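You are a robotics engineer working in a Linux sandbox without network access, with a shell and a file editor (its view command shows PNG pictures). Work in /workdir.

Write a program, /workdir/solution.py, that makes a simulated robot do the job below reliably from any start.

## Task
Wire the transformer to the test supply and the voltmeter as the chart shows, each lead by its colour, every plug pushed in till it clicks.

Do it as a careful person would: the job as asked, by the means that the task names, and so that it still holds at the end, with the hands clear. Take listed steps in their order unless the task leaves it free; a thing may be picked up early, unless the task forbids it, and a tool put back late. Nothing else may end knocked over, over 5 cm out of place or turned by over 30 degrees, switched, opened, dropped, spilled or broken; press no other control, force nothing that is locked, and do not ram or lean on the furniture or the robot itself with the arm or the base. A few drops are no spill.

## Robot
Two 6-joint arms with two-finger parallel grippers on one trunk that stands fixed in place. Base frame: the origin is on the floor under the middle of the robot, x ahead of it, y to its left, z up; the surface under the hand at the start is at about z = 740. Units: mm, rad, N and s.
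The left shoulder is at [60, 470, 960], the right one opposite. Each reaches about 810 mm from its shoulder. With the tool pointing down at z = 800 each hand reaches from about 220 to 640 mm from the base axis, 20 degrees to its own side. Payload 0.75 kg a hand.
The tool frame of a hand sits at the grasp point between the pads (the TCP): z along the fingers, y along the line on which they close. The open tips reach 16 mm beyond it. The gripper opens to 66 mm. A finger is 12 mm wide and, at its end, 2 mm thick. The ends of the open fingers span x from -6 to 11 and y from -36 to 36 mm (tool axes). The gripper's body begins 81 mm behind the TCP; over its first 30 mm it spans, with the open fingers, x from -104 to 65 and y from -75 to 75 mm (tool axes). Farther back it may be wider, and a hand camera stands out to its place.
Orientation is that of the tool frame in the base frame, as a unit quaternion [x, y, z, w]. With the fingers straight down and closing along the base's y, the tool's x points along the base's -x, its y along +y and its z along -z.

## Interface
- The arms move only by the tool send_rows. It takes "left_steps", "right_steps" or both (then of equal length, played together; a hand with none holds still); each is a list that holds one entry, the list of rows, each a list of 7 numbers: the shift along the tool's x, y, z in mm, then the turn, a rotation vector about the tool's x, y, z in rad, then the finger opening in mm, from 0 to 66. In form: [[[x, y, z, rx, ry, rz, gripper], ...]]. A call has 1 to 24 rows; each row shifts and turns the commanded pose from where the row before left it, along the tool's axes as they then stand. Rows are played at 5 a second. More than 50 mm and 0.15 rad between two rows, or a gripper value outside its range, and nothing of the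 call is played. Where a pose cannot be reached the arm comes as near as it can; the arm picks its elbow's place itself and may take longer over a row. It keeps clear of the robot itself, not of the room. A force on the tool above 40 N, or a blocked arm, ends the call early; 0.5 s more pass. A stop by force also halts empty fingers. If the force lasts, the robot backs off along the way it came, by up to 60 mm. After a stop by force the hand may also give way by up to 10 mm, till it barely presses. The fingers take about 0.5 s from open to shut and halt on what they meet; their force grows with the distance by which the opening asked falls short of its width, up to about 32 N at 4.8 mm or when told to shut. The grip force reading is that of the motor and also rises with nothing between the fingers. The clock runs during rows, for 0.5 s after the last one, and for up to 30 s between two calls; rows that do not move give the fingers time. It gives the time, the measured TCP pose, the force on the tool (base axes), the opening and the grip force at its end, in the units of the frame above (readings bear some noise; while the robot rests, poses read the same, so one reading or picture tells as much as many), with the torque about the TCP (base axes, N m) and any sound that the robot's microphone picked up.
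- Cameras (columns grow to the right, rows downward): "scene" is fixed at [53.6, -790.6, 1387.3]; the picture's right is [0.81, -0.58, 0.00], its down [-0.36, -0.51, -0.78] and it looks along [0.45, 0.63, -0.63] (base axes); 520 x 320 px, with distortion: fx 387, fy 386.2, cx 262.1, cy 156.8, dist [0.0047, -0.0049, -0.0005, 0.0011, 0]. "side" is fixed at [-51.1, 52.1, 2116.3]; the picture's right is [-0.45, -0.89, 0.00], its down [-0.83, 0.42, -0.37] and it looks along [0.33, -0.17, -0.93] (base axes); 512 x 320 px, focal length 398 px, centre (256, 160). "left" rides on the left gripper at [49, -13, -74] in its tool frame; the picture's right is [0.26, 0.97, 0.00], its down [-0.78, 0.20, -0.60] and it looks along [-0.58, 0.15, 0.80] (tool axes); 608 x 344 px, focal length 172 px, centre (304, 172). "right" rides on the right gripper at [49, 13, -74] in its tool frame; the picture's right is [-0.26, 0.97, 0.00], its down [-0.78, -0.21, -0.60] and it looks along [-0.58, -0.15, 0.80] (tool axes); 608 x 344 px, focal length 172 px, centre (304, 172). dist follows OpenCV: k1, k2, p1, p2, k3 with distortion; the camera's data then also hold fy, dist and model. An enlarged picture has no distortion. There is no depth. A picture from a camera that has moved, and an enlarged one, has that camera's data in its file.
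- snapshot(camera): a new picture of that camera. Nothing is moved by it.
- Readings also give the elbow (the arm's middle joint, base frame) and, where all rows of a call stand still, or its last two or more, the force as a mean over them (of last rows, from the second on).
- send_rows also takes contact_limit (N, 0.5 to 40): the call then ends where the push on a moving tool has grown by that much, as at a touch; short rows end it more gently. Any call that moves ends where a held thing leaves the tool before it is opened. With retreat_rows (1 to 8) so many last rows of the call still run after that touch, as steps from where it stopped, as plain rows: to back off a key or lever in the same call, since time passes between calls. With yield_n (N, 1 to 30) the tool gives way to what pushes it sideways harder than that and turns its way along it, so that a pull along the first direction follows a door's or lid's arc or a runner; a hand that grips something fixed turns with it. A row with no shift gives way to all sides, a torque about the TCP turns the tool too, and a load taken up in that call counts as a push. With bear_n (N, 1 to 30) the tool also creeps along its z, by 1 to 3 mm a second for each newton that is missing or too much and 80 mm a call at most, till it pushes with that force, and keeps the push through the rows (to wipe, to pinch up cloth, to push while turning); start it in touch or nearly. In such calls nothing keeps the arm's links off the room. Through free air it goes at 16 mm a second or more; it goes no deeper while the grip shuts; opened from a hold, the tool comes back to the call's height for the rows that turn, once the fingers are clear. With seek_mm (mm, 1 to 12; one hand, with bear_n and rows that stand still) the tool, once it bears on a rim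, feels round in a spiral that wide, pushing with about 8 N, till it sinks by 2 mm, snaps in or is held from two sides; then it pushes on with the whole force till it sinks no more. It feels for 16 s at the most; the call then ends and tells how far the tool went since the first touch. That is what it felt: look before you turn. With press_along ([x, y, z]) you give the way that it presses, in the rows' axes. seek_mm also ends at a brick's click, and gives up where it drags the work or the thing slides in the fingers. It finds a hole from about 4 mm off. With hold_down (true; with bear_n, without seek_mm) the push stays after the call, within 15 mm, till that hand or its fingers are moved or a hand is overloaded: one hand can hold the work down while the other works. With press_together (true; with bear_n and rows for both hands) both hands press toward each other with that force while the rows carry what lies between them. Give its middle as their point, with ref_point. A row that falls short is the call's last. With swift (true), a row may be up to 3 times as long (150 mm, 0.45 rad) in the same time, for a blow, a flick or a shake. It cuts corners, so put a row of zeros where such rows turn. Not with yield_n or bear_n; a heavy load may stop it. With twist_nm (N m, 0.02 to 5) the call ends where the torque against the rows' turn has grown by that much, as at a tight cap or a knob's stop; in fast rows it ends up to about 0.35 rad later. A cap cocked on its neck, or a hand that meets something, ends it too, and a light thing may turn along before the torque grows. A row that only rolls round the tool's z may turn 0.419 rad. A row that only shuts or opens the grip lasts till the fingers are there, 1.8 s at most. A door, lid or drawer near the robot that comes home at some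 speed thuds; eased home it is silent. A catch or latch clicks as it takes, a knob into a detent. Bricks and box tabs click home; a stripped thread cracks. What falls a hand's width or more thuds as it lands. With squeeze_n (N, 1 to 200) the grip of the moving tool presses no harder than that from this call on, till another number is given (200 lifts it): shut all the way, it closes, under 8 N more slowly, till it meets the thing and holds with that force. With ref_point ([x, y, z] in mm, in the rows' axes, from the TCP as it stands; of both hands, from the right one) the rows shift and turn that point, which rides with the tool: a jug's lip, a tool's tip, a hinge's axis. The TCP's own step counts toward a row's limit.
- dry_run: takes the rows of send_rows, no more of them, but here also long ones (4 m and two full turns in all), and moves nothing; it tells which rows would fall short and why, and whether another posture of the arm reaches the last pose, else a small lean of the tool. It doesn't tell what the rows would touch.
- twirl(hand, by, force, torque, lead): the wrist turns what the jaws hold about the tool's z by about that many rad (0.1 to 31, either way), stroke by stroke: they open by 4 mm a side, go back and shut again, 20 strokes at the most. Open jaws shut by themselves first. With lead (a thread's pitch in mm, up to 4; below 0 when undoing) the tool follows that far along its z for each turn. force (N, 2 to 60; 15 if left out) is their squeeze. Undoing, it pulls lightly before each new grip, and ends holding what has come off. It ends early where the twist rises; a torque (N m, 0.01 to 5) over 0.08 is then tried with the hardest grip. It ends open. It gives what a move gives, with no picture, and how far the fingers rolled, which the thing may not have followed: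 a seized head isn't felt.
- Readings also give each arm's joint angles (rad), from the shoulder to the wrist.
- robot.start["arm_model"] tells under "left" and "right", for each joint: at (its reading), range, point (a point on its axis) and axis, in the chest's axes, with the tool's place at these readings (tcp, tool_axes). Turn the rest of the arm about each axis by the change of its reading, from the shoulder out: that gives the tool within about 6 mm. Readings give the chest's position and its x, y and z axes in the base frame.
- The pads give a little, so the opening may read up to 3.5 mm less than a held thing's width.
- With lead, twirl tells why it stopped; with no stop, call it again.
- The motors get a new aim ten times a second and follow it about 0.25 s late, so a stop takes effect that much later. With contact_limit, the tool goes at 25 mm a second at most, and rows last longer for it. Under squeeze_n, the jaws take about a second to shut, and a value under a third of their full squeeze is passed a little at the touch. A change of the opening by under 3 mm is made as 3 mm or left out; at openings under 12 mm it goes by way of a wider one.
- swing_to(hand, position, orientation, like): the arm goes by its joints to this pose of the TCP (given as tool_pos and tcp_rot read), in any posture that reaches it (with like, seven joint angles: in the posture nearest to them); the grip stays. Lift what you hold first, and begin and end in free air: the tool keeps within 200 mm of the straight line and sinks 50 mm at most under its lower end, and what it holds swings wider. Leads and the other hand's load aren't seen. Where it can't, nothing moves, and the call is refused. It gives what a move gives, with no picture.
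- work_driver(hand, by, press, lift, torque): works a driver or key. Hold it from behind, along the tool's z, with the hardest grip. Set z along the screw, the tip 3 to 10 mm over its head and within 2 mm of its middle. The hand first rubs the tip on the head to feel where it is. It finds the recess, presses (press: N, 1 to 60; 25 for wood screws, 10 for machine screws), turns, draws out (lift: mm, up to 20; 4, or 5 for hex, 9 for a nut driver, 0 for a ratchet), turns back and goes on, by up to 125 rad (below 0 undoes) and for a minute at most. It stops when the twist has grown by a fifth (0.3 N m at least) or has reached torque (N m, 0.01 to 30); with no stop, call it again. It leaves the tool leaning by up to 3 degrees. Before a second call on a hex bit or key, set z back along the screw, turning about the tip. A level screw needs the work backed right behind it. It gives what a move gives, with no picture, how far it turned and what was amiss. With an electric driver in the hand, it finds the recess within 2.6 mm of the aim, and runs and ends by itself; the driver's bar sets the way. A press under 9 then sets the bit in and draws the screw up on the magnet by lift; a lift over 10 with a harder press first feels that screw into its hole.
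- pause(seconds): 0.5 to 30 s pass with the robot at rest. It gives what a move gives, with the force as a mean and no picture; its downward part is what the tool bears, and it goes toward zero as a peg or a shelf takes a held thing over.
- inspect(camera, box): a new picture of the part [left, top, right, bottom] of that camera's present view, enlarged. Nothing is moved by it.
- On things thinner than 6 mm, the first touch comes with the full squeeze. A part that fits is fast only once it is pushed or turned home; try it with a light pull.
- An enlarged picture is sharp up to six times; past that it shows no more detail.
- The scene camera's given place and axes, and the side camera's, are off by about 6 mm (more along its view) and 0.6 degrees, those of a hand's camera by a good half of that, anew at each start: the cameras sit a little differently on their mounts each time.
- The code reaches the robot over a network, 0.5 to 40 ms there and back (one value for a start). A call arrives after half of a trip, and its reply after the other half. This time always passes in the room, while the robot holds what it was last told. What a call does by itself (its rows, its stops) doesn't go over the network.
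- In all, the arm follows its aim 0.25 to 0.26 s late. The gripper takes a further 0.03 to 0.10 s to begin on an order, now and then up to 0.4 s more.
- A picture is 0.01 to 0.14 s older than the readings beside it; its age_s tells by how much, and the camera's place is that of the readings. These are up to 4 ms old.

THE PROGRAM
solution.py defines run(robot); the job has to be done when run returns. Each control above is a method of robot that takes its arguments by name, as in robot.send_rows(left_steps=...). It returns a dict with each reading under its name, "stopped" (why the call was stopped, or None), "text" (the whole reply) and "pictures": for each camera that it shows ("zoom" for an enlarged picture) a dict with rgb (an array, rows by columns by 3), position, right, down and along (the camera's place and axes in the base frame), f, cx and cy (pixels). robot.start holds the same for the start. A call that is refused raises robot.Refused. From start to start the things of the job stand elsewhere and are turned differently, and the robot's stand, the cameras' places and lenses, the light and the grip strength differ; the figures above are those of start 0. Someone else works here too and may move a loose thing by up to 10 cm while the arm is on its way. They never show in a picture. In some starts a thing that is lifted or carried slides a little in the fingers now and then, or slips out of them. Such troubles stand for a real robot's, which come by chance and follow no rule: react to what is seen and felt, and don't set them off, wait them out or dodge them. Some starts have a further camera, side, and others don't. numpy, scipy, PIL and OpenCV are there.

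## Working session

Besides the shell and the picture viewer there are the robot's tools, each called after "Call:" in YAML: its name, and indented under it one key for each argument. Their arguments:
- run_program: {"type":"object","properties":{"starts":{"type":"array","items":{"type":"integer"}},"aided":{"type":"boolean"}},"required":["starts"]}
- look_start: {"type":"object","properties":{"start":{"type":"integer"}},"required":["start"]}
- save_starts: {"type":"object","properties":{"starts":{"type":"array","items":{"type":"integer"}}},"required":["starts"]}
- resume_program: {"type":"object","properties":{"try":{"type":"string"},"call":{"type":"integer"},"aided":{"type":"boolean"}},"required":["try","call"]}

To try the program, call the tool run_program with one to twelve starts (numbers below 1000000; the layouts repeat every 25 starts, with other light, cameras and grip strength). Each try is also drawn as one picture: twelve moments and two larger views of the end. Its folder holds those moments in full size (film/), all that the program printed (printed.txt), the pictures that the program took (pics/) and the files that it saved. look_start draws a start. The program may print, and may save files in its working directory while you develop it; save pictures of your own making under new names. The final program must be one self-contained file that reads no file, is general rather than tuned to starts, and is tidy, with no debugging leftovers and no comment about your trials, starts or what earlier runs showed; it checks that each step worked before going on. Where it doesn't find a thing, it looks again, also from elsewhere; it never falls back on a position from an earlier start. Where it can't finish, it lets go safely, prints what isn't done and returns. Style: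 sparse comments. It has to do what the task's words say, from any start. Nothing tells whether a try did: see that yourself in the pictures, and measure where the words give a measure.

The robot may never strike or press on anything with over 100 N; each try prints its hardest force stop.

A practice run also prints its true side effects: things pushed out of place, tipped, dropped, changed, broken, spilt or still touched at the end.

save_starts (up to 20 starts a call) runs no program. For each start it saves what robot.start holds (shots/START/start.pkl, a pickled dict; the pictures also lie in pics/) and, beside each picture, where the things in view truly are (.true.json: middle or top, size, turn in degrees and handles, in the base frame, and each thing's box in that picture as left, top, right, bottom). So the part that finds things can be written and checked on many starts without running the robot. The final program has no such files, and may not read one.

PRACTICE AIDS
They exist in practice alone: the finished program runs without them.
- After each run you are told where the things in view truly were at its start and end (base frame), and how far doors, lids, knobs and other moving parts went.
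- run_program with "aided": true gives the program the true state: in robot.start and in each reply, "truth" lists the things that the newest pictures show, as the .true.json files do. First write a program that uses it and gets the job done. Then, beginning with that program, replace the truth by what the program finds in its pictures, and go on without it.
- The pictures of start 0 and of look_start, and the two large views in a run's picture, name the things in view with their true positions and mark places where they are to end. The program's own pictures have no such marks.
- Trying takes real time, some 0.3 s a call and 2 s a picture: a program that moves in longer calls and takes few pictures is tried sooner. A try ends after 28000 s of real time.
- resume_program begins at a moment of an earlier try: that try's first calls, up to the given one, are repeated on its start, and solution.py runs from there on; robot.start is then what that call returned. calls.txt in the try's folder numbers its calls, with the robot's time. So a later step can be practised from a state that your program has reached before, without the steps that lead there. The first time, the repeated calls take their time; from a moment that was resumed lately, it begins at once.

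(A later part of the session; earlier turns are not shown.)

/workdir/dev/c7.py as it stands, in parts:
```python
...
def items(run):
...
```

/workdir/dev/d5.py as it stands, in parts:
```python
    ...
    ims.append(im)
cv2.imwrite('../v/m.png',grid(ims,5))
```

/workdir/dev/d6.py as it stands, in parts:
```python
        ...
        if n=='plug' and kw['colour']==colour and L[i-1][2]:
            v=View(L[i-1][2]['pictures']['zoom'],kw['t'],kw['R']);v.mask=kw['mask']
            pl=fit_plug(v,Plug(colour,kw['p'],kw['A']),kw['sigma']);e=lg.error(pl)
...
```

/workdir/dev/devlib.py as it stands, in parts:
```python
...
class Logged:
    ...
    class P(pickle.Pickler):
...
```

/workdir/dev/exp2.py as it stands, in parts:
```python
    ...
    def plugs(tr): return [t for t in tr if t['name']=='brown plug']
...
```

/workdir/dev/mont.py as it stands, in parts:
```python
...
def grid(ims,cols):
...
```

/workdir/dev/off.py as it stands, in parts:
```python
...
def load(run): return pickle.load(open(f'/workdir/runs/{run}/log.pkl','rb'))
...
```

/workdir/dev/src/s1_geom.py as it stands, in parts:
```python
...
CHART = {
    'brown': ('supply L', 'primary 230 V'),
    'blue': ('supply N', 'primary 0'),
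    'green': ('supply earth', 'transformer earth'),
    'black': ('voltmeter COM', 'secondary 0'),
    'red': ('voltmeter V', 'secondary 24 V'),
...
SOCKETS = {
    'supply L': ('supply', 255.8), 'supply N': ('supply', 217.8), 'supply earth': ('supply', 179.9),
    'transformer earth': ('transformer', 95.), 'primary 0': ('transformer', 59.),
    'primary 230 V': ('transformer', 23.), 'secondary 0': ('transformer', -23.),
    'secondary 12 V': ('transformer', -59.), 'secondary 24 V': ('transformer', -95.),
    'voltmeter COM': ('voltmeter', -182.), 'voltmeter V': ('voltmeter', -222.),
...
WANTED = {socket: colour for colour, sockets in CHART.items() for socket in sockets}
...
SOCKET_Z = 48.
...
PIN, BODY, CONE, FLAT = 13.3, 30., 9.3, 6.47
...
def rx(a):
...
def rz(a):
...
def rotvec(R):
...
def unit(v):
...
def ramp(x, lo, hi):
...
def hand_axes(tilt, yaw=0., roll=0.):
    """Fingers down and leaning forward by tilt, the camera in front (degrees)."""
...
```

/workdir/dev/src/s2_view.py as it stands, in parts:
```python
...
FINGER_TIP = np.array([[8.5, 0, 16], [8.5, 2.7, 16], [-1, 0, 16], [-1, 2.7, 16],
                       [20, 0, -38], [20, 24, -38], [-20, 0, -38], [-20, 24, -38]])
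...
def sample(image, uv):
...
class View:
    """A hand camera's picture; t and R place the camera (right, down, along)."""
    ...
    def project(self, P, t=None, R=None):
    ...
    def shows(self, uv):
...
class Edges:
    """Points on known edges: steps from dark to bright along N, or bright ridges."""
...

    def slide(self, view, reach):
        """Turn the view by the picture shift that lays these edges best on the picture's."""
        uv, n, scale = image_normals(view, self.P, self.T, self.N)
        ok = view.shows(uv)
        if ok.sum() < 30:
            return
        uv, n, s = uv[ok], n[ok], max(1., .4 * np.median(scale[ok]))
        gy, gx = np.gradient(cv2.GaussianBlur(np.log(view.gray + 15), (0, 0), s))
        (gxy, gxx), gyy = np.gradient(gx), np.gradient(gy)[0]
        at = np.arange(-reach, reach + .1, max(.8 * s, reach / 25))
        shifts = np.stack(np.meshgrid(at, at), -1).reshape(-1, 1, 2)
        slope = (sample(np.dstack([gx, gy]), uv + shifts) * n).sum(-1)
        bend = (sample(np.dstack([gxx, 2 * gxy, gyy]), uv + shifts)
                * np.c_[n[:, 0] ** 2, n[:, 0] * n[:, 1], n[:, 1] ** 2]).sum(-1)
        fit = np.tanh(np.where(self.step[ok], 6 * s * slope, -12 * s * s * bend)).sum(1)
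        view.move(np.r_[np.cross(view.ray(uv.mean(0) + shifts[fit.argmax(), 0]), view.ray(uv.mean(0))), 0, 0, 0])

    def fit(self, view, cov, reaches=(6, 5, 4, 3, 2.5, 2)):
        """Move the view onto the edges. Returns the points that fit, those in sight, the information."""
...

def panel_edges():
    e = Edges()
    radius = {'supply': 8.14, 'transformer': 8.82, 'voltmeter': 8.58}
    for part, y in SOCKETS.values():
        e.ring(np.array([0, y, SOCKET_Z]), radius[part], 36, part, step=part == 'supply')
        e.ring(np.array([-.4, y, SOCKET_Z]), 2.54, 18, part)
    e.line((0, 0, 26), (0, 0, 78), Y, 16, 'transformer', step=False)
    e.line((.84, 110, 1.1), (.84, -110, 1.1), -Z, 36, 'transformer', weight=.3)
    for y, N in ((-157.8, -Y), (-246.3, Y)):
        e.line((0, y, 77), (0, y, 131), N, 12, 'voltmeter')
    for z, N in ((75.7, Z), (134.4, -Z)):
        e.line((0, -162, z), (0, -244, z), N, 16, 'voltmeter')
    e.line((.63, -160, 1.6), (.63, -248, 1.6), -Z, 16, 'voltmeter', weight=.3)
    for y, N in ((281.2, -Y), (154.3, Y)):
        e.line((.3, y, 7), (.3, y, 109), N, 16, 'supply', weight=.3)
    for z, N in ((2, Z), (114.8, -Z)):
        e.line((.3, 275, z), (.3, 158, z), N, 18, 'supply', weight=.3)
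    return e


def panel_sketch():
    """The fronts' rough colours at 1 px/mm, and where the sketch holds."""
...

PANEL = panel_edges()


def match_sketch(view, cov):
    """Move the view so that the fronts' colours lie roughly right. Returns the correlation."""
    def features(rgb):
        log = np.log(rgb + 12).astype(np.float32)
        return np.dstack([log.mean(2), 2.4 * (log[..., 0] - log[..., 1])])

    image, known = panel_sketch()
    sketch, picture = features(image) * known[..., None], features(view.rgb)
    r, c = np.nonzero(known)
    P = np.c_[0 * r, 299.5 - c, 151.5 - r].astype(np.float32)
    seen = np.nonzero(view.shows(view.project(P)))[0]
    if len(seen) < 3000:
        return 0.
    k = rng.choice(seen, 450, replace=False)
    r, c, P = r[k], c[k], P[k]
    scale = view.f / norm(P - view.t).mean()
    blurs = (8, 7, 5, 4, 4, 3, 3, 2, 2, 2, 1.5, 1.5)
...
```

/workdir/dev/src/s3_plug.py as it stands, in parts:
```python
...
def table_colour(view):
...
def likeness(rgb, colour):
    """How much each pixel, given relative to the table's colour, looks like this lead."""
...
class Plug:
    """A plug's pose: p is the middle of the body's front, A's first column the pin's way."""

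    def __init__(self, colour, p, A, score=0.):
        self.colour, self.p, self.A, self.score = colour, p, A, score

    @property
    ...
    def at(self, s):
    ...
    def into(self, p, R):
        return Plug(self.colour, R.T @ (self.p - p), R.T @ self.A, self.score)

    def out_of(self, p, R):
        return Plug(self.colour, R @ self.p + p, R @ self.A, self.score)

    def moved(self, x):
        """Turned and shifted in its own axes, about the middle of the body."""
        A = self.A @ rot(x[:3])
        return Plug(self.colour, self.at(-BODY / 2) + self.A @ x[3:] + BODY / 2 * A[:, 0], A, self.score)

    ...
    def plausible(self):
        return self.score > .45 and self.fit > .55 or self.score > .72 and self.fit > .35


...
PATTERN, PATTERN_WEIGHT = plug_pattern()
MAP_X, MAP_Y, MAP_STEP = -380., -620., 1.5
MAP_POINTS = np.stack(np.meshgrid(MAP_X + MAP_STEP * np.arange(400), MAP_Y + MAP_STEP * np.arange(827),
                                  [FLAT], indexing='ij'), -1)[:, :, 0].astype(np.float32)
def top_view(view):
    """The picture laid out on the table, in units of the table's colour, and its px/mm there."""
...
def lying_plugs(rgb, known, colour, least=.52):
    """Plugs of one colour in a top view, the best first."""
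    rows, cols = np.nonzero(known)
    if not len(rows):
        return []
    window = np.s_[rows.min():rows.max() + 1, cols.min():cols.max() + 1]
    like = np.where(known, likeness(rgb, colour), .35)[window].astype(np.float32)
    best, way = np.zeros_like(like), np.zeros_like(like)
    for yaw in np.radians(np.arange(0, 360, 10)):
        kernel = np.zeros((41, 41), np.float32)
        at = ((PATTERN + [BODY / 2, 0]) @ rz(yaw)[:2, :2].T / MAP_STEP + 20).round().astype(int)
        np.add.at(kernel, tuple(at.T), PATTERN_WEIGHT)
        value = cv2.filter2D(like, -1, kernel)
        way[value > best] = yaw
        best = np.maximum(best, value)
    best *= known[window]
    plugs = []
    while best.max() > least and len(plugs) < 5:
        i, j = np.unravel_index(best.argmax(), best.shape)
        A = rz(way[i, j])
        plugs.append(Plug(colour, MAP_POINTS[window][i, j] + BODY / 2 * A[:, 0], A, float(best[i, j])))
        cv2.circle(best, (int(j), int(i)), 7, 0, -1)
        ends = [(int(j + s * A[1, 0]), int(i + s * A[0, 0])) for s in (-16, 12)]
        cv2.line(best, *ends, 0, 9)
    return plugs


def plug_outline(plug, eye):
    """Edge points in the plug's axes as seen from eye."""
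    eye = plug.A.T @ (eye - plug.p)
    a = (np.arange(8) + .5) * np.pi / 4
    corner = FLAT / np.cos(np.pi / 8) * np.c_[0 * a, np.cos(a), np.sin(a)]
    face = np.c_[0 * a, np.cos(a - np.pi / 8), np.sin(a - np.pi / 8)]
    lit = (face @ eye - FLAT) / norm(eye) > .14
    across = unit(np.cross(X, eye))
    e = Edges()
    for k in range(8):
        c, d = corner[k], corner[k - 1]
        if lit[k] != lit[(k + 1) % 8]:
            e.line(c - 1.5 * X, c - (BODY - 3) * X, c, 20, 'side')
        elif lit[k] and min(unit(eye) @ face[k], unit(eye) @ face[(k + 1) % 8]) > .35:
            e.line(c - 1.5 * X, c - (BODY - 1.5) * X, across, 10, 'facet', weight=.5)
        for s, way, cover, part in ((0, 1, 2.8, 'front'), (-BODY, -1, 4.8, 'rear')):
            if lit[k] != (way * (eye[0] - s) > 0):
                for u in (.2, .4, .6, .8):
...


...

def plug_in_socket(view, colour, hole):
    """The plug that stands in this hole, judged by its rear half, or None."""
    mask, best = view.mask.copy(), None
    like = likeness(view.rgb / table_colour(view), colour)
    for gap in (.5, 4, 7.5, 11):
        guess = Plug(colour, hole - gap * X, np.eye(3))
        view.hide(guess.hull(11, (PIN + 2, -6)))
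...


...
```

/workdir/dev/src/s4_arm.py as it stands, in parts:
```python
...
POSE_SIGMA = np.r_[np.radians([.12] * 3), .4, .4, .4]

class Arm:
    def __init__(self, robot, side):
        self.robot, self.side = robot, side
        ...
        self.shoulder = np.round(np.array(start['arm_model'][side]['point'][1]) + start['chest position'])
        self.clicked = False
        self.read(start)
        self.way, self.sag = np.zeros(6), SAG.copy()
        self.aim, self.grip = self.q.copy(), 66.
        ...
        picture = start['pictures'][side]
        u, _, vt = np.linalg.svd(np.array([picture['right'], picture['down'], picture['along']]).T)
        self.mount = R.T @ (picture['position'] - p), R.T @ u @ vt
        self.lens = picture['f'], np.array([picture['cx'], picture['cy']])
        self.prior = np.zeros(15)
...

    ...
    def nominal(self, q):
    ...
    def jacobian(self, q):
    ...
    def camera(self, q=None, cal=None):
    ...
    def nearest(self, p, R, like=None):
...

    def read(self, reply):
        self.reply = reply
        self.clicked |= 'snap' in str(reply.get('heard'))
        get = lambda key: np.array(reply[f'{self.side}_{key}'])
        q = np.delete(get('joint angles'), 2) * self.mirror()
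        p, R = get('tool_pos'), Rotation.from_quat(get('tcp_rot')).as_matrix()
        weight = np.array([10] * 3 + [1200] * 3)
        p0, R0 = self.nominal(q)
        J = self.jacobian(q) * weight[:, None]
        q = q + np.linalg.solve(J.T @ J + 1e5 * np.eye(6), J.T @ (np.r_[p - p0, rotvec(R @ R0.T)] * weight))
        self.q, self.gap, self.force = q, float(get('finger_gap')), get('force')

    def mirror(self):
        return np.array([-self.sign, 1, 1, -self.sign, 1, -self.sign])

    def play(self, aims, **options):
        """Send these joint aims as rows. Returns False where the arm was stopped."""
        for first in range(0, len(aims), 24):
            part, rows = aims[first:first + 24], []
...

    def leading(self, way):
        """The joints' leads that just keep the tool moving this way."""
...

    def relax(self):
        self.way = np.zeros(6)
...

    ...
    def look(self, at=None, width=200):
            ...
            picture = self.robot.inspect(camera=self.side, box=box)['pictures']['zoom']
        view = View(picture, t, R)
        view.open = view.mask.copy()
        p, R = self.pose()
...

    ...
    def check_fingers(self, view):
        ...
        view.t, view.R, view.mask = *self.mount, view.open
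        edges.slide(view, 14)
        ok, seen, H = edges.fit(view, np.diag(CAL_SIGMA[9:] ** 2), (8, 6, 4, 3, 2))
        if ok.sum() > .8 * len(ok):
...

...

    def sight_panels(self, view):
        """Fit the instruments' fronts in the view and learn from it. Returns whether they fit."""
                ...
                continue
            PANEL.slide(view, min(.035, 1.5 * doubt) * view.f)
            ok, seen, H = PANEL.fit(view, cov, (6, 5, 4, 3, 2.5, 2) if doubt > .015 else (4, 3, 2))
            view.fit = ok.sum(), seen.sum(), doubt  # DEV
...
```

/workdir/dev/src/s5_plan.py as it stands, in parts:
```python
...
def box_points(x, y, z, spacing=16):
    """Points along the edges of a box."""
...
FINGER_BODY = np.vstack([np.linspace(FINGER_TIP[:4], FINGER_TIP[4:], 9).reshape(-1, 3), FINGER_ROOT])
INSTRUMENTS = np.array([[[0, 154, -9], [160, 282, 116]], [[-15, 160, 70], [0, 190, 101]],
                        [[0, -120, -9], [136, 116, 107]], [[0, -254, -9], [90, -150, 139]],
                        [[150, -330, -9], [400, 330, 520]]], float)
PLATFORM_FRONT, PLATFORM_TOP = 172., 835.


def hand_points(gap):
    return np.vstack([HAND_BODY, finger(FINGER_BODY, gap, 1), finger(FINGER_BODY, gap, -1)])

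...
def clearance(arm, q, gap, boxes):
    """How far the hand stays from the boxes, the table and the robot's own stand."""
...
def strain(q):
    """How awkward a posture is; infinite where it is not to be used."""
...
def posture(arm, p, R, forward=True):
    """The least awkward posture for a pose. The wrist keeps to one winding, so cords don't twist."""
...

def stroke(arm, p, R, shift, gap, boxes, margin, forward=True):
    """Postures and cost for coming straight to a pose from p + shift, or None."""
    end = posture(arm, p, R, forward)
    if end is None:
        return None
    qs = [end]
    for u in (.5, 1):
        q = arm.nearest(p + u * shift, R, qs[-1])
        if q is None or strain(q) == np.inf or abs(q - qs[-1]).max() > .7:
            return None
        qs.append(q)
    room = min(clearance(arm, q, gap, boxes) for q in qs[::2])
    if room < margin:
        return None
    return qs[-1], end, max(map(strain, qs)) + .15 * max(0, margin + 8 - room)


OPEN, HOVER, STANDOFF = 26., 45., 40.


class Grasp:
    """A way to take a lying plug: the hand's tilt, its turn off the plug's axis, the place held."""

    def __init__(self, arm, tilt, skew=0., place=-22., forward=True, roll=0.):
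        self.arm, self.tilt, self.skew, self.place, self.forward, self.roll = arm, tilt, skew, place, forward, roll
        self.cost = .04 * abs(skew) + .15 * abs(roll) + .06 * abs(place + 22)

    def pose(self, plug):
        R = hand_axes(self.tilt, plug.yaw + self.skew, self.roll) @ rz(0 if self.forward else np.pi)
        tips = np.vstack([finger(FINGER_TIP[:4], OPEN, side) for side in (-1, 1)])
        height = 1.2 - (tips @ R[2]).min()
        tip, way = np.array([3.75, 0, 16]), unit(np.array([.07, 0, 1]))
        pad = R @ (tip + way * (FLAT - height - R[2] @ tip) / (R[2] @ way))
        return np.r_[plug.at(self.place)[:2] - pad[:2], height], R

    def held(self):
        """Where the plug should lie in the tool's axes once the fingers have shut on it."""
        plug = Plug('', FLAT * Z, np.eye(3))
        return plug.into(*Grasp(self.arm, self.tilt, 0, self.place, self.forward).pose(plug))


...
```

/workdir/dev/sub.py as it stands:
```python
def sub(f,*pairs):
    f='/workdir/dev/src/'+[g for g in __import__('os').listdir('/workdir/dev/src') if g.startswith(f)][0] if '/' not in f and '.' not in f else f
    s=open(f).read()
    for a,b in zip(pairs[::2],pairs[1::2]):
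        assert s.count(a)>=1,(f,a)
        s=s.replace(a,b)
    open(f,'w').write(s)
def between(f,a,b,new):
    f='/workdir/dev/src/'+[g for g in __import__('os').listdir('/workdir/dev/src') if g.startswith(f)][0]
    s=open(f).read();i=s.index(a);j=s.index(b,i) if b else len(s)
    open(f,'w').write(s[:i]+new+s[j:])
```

```bash
cd /workdir/dev; cat >> d6.py <<'E'
print([(r[0][-7:],r[1],round(r[3],2),round(r[4],2),r[9]) for r in rows if r[2] and max(abs(r[6]),abs(r[7]))<12 and (r[4]<.55 or abs(r[9])>3)])
E
python d6.py black | tail -1; cat > d7.py <<'E'
exec(open('off.py').read())
L=load(sys.argv[1]);colour=sys.argv[2];ims=[]
for i in map(int,sys.argv[3:]):
    i=min(k for k,e in enumerate(L) if e[0]=='scan' and k>=i);kw=L[i][1]
    v=View(list(L[i-1][2]['pictures'].values())[0],kw['t'],kw['R']);v.mask=kw['mask']
    rgb,detail=top_view(v);im=np.uint8(np.clip(rgb*150,0,255))[...,::-1].copy();im[detail<=.4]//=3
    like=np.uint8(255*likeness(rgb,colour)*(detail>.4))
    for g in lying_plugs(rgb,detail>.4,colour):
        px=lambda p:(int((p[1]-MAP_Y)/MAP_STEP),int((p[0]-MAP_X)/MAP_STEP))
        cv2.arrowedLine(im,px(g.at(-30)),px(g.at(10)),(0,255,255));cv2.putText(im,'%.2f'%g.score,px(g.at(20)),0,.4,(0,255,255))
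    ims+=[im[:300][::-1,::-1],np.dstack([like]*3)[:300][::-1,::-1]]
cv2.imwrite('../v/m.png',grid(ims,2))
E
python d7.py 023_start10 black 40 740 875
```

```text
[('start26', 35, 0.81, np.float64(0.48), -2.0), ('start26', 37, 0.94, np.float64(0.46), -2.0), ('start28', 33, 0.92, np.float64(0.35), 4.0), ('start28', 35, 0.91, np.float64(0.38), 7.0), ('start10', 31, 0.9, np.float64(0.42), 0.0), ('start10', 738, 0.7, np.float64(0.52), 3.0), ('start10', 743, 0.81, np.float64(0.53), -1.0), ('start10', 750, 0.57, np.float64(0.32), 11.0), ('start10', 884, 0.88, np.float64(0.38), -5.0), ('start10', 895, 0.84, np.float64(0.36), -5.0), ('start10', 906, 0.87, np.float64(0.35), -4.0)]
```

View /workdir/v/m.png

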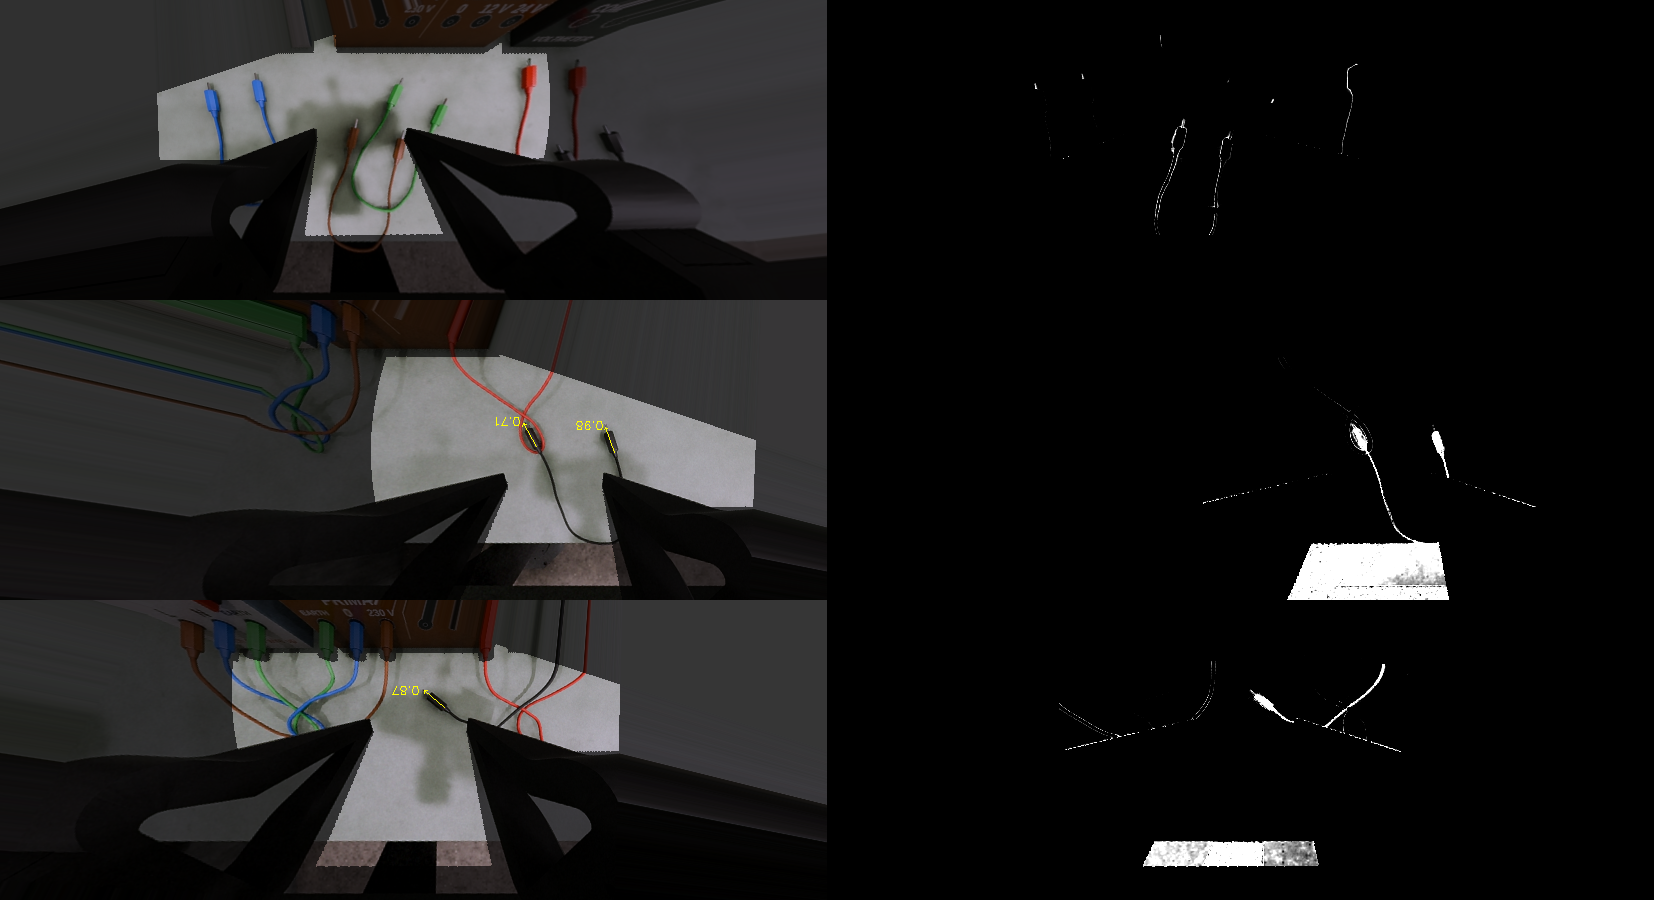

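```bash
cd /workdir/dev; python b3.py 023_start10 31 750 884 895 906; cp ../v/m.png ../v/a.png; python b3.py 022_start28 33 35; python - <<'E'
import cv2,numpy as np
a,b=cv2.imread('../v/a.png'),cv2.imread('../v/m.png');cv2.imwrite('../v/m.png',np.vstack([a,b]))
E
```

```text
(no output)
```

View /workdir/v/m.png

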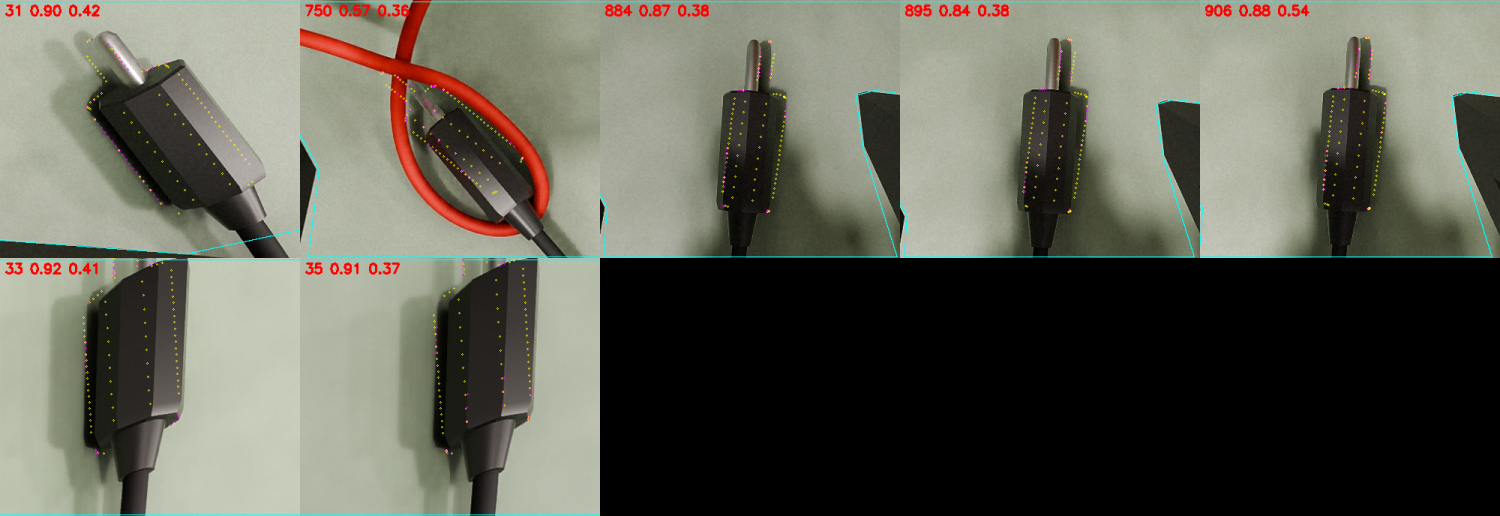

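```bash
cd /workdir/dev; python - <<'E'
exec(open('off.py').read())
for run in ['022_start26','022_start28','022_start31','023_start4','023_start10','023_start24']:
    L=load(run);seq=[];out=[]
    for i,(n,kw,r) in enumerate(L):
        if n=='check' and kw['name']=='push': seq=[];i0=i
        if n=='push':
            seq.append(kw)
            if 'snap' in str(L[i-1][2].get('heard')):
                F=np.array([-k['F'][0] for k in seq]);base=np.median(F[1:4])
                out.append('%.0f/%.0f(%.0f)'%(np.sort(F[-7:])[-3:].mean(),base,kw['force']))
    print(run,' '.join(out))
print(' '.join('%.0f:%.1f,%.0f'%(kw['force'],kw['tip'][0],-kw['F'][0]) for n,kw,r in L[2435:2482] if n=='push'))
print(' '.join('%.0f:%.1f,%.0f'%(kw['force'],kw['tip'][0],-kw['F'][0]) for n,kw,r in L[2500:2556] if n=='push'))
print([t for t in L[0][2]['truth'] if 'transf' in t['name']])
E
```

```text
022_start26 25/10(19) 17/11(11) 23/10(13) 23/11(18) 11/8(12) 24/14(21) 16/8(14) 14/11(19) 25/9(20) 17/12(14)
022_start28 22/6(15) 16/4(18) 16/-3(7) 13/9(8) 15/11(14) 18/12(11) 11/10(14) 20/-6(13) 28/6(19) 25/14(18)
022_start31 9/6(12) 22/12(18) 12/9(16) 22/9(18) 25/3(20) 18/10(18) 21/11(22) 12/8(14) 23/11(22) 23/7(21)
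023_start4 25/11(19) 18/12(19) 14/10(17) 6/-8(15) 6/12(7) 23/3(19) 23/-11(22) 18/8(19) 22/-3(19)
023_start10 19/9(17) 10/11(17) 10/2(13) 19/10(10) 29/-6(20) 12/10(14) 13/10(10) 25/13(17) 10/9(12) 24/12(17)
023_start24 16/8(17) 30/11(29) 25/10(21) 7/-2(14) 12/-1(17) 13/15(5)
0:2.4,9 0:4.6,15 0:4.9,18 1:4.7,21 3:4.5,-6 4:4.6,-3 6:5.2,24 6:5.0,16 8:4.9,13 9:5.1,24 11:5.3,19 12:5.3,21 14:5.3,24 15:5.2,22 17:5.8,22 18:8.1,19 18:8.2,24 19:9.2,29 19:9.6,26 20:13.1,28 20:14.4,35 20:16.2,26 20:17.7,27
0:-1.3,11 0:0.5,12 0:2.7,13 0:4.7,14 0:6.6,13 0:8.4,14 0:10.5,-0 0:12.2,0 0:12.2,4 2:10.3,1 3:11.9,7 3:11.9,8 4:12.0,9 6:11.9,11 8:12.1,15 9:12.1,15 10:12.0,12 12:12.0,13 13:12.1,17 15:12.1,13 16:12.3,13 18:12.2,16 19:13.2,19 19:13.6,22 20:13.6,23 22:14.0,33 23:16.9,27 23:20.6,28
[{'name': 'rewound transformer', 'centre': [587.0, -50.0, 792.0], 'size': [232.0, 134.0, 104.0], 'yaw': -90.0, 'tilt': 0, 'foot_top_z': [740.0, 844.0]}]
```

```bash
cd /workdir/dev; mkdir -p old; cp -r src old/src_023; python - <<'E'
from sub import *
# ---- view
sub('s2','''def panel_edges():
    e = Edges()
''','''def panel_edges():
    e = Edges()
''','''PANEL = panel_edges()


def match_sketch(view, cov):''','''def match_sketch(view, cov, width=300):''','''    image, known = panel_sketch()
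''','''    image, known = panel_sketch()
    known[:, :300 - width] = known[:, 300 + width:] = 0
''','''    def slide(self, view, reach):''','''    def only(self, part):
        for name, value in list(vars(self).items())[:-1] + [('part', self.part)]:
            setattr(self, name, value[self.part == part])
        return self

    def slide(self, view, reach):''')
sub('s2','''        for name, value in list(vars(self).items())[:-1] + [('part', self.part)]:
            setattr(self, name, value[self.part == part])
        return self
''','''        e = Edges()
        vars(e).update({name: value[self.part == part] for name, value in vars(self).items()})
        return e
''')
# ---- plug
sub('s3','self.score > .72 and self.fit > .35','self.score > .72 and self.fit > .25',
'''MAP_X, MAP_Y, MAP_STEP = -380., -620., 1.5
MAP_POINTS = np.stack(np.meshgrid(MAP_X + MAP_STEP * np.arange(400),''','''MAP_X, MAP_Y, MAP_STEP = -276., -620., 1.5
MAP_POINTS = np.stack(np.meshgrid(MAP_X + MAP_STEP * np.arange(330),''',
'''    def __init__(self, colour, p, A, score=0.):
        self.colour, self.p, self.A, self.score = colour, p, A, score
''','''    def __init__(self, colour, p, A):
        self.colour, self.p, self.A = colour, p, A
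        self.score = self.fit = self.crowd = 0.
''',', R.T @ self.A, self.score)',', R.T @ self.A)',', R @ self.A, self.score)',', R @ self.A)',' * A[:, 0], A, self.score)',' * A[:, 0], A)',
'''        plugs.append(Plug(colour, MAP_POINTS[window][i, j] + BODY / 2 * A[:, 0], A, float(best[i, j])))
''','''        plugs.append(Plug(colour, MAP_POINTS[window][i, j] + BODY / 2 * A[:, 0], A))
''','''def plug_outline(plug, eye):''','''def on_map(image, P):
    return sample(image, ((np.atleast_2d(P)[:, 1::-1] - [MAP_Y, MAP_X]) / MAP_STEP)[None])[0]


def along_cord(cord, plug, step=5.):
    """Places on a plug's cord: (the place, the plug as it would lie with the cord straight)."""
    like = cv2.GaussianBlur(cord.astype(np.float32), (0, 0), 1.)
    paths, ways, scores = plug.at(-BODY - CONE)[None, None], np.radians([plug.yaw + 180]), np.zeros(1)
    for _ in range(24):
        turns = np.tile(np.radians([-22, -10, 0, 10, 22]), len(ways))
        paths, ways = paths.repeat(5, 0), ways.repeat(5) + turns
        ends = paths[:, -1] + step * np.c_[np.cos(ways), np.sin(ways), 0 * ways]
        scores = scores.repeat(5) + on_map(like, ends) - 1.5 * turns ** 2
        best = np.argsort(-scores)[:150]
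        paths, ways, scores = np.concatenate([paths, ends[:, None]], 1)[best], ways[best], scores[best]
    path, places = paths[0], []
    seen = on_map(like, path) > .35
    for k in range(2, len(path) - 1):
        if k > 3 and not seen[k - 4:k].any():
            break
        if seen[k - 1:k + 2].all():
            way, place = unit(path[k - 1] - path[k + 1]), -BODY - CONE - k * step
            places.append((place, Plug(plug.colour, path[k] - place * way, rz(np.arctan2(way[1], way[0])))))
    return places


def crowding(view, plug):
    """How much of the ground on which the fingers would come down is taken by cords (0 to 1)."""
    spots = [(s, side * w, -3) for s in range(-34, -9, 2) for w in (8.5, 10, 11.5, 13, 14.5) for side in (-1, 1)]
    uv = view.project(plug.p + np.array(spots) @ plug.A.T)
    rgb = sample(view.rgb, uv[None])[0] / table_colour(view)
    cord = np.max([likeness(rgb, colour) for colour in CHART if not colour == plug.colour == 'black'], 0)
    return ramp((cord * view.shows(uv)).mean(), .04, .2)


def plug_outline(plug, eye):''',
'''def plug_in_socket(view, colour, hole):
    """The plug that stands in this hole, judged by its rear half, or None."""''','''def plug_in_socket(view, seat):
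    """The plug that stands in this seat, judged by its rear half, or None."""''',
'table_colour(view), colour)\n    for gap','table_colour(view), seat.colour)\n    for gap',
'guess = Plug(colour, hole - gap * X, np.eye(3))','guess = Plug(seat.colour, seat.at(-gap), seat.A)')
# ---- arm
sub('s4','''        self.clicked = False
        self.read(start)
''','''        self.pair, self.clicked = [self], False
        self.read(start)
''','''        u, _, vt = np.linalg.svd(np.array([picture['right'], picture['down'], picture['along']]).T)
        self.mount = R.T @ (picture['position'] - p), R.T @ u @ vt
''','''        self.mount = R.T @ (picture['position'] - p), R.T @ camera_axes(picture)
''','''class Arm:
''','''def camera_axes(picture):
    u, _, vt = np.linalg.svd(np.array([picture['right'], picture['down'], picture['along']]).T)
    return u @ vt


class Arm:
''')
between('s4','    def read(self, reply):','    def mirror(self):','''    def read(self, reply):
        """Take in a reply. The arm at rest creeps a little, so both are read."""
        self.reply = reply
        self.clicked |= 'snap' in str(reply.get('heard'))
        for arm in self.pair:
            joints, p, quaternion, gap, arm.force = (np.array(reply[f'{arm.side}_{key}']) for key in (
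                'joint angles', 'tool_pos', 'tcp_rot', 'finger_gap', 'force'))
            arm.q, arm.gap = np.delete(joints, 2) * arm.mirror(), float(gap)
            arm.refine(p, Rotation.from_quat(quaternion).as_matrix())

    def refine(self, p, R):
        """Correct the joint readings to the tool's read pose, which is finer."""
        weight = np.array([10] * 3 + [1200] * 3)
        p0, R0 = self.nominal(self.q)
        J = self.jacobian(self.q) * weight[:, None]
        self.q = self.q + np.linalg.solve(J.T @ J + 1e5 * np.eye(6), J.T @ (np.r_[p - p0, rotvec(R @ R0.T)] * weight))

''')
between('s4','    def leading(self, way):','    def relax(self):','')
sub('s4','''        view = View(picture, t, R)
''','''        R = camera_axes(picture) @ self.mount[1].T
        self.refine(picture['position'] - R @ self.mount[0], R)
        view = View(picture, *self.camera())
''','def sight_panels(self, view):','def sight_panels(self, view, edges):','PANEL.slide','edges.slide','PANEL.fit','edges.fit')
# ---- plan
between('s5','INSTRUMENTS = ','PLATFORM_FRONT','''# The supply, its knob, the voltmeter, the chart's stand
FIXTURES = np.array([[[0, 154, -9], [160, 282, 116]], [[-15, 160, 70], [0, 190, 101]],
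                     [[0, -254, -9], [90, -150, 139]], [[150, -330, -9], [400, 330, 520]]], float)
''')
sub('s5','''def hand_points(gap):''','''def bounds(P):
    return np.array([P.min(0), P.max(0)])


class Bench:
    """The instruments. The transformer stands loose: p and A place it."""

    def __init__(self, p, A):
        self.p, self.A = p, A
        self.edges = e = panel_edges()
        k = e.part == 'transformer'
        e.P[k], e.T[k], e.N[k] = e.P[k] @ A.T + p, e.T[k] @ A.T, e.N[k] @ A.T
        slices = [box_points((0, 136), (y, y + 59), (-9, 107), 500) for y in range(-120, 110, 59)]
        self.boxes = np.array([*(bounds(P @ A.T + p) for P in slices), *FIXTURES])

    def seat(self, socket):
        """The plug that belongs in this socket, as it stands when it is home."""
        part, y = SOCKETS[socket]
        plug = Plug(WANTED[socket], np.array([0, y, SOCKET_Z]), np.eye(3))
        return plug.out_of(self.p, self.A) if part == 'transformer' else plug

    def refitted(self, view):
        """The bench with the transformer where this view shows it, or None if it isn't found."""
        t, R, edges = view.t, view.R, panel_edges().only('transformer')
        for shift, turn in ((4, .03), (15, .08), (45, .2), (45, .2)):
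            view.t, view.R = self.A.T @ (t - self.p), self.A.T @ R
            G = np.c_[turn * np.r_[Z, np.cross(Z, view.t - 68 * X)], shift * np.eye(6)[:, 3:5]]
            cov = G @ G.T + np.diag(POSE_SIGMA ** 2)
            match_sketch(view, cov, 118)
            ok, seen, _ = edges.fit(view, cov, (10, 8, 6, 4, 3, 2))
            print('  transformer', ok.sum(), seen.sum())  # DEV
            if ok.sum() > max(70, .6 * seen.sum()):
                turn = R @ view.R.T
                return Bench((t + turn @ (SOCKET_Z * Z - view.t)) * [1, 1, 0], rz(rotvec(turn)[2]))
        return None


def hand_points(gap):''')
between('s5','def stroke(',None,'''def stroke(arm, p, R, shift, gap, boxes, margin, forward=True):
    """The first posture and the cost of coming straight to a pose from p + shift, or None."""
    qs = [posture(arm, p, R, forward)]
    if qs[0] is None:
        return None
    for u in (.5, 1):
        q = arm.nearest(p + u * shift, R, qs[-1])
        if q is None or strain(q) == np.inf or abs(q - qs[-1]).max() > .7:
            return None
        qs.append(q)
    room = min(clearance(arm, q, gap, boxes) for q in qs[::2])
    if room < margin:
        return None
    return qs[-1], max(map(strain, qs)) + .15 * max(0, margin + 8 - room)


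OPEN, HOVER, STANDOFF = 26., 68., 40.


class Grasp:
    """A way to take a lying plug: the hand's tilt, its turn off the plug's axis, the place held."""

    def __init__(self, arm, tilt, skew=0., place=-22., forward=True):
        self.arm, self.tilt, self.skew, self.place, self.forward = arm, tilt, skew, place, forward
        self.by_cord = place < -BODY
        self.gaps = (.5, 6.) if self.by_cord else (10.5, 13.2)

    def pose(self, plug):
        R = hand_axes(self.tilt, plug.yaw + self.skew + (0 if self.forward else 180))
        height = (0 if self.by_cord else 1.2) - (FINGER_TIP[:4] @ R[2]).min()
        tip, way = np.array([3.75, 0, 16]), unit(np.array([.07, 0, 1]))
        pad = R @ (tip + way * (FLAT - height - R[2] @ tip) / (R[2] @ way))
        return np.r_[plug.at(self.place)[:2] - pad[:2], height], R

    def approach(self, plug, boxes, margin):
        p, R = self.pose(plug)
        return stroke(self.arm, p, R, -HOVER * R[:, 2], OPEN, boxes, margin, self.forward)

    def square(self):
        return Grasp(self.arm, self.tilt, 0, self.place, self.forward)

    def held(self, colour=''):
        """Where the plug should lie in the tool's axes once the fingers have shut on it."""
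        plug = Plug(colour, FLAT * Z, np.eye(3))
        return plug.into(*self.square().pose(plug))


def holding(held, front, A):
    """The tool's pose that puts the held plug's front there with these axes."""
    R = A @ held.A.T
    return front - R @ held.p, R


def insertions(arm, held, seat, boxes, margin):
    """Ways to push the held plug home, the best first: (cost, the plug's axes, posture at the stand-off)."""
    found = []
    for roll in np.radians(np.arange(-20, 41, 5)) * -arm.sign:
        A = seat.A @ rx(roll)
        way = stroke(arm, *holding(held, seat.p, A), -STANDOFF * seat.axis, 20, boxes, margin)
        if way:
            found.append((way[1] + 2.5 * roll ** 2 + .5 * abs(roll), A, way[0]))
    return sorted(found, key=lambda f: f[0])
''')
E
grep -n "forward" old/src_023/s5_plan.py
```

```text
50:def posture(arm, p, R, forward=True):
52:    options = [q for q in arm.solutions(p, R) if not forward or arm.sign * (q[3] + q[5]) > 0]
53:    q = min(options, key=lambda q: strain(q) + (0 if forward else abs(q[3])), default=None)
57:def stroke(arm, p, R, shift, gap, boxes, margin, forward=True):
59:    end = posture(arm, p, R, forward)
80:    def __init__(self, arm, tilt, skew=0., place=-22., forward=True, roll=0.):
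81:        self.arm, self.tilt, self.skew, self.place, self.forward, self.roll = arm, tilt, skew, place, forward, roll
85:        R = hand_axes(self.tilt, plug.yaw + self.skew, self.roll) @ rz(0 if self.forward else np.pi)
95:        return plug.into(*Grasp(self.arm, self.tilt, 0, self.place, self.forward).pose(plug))
```

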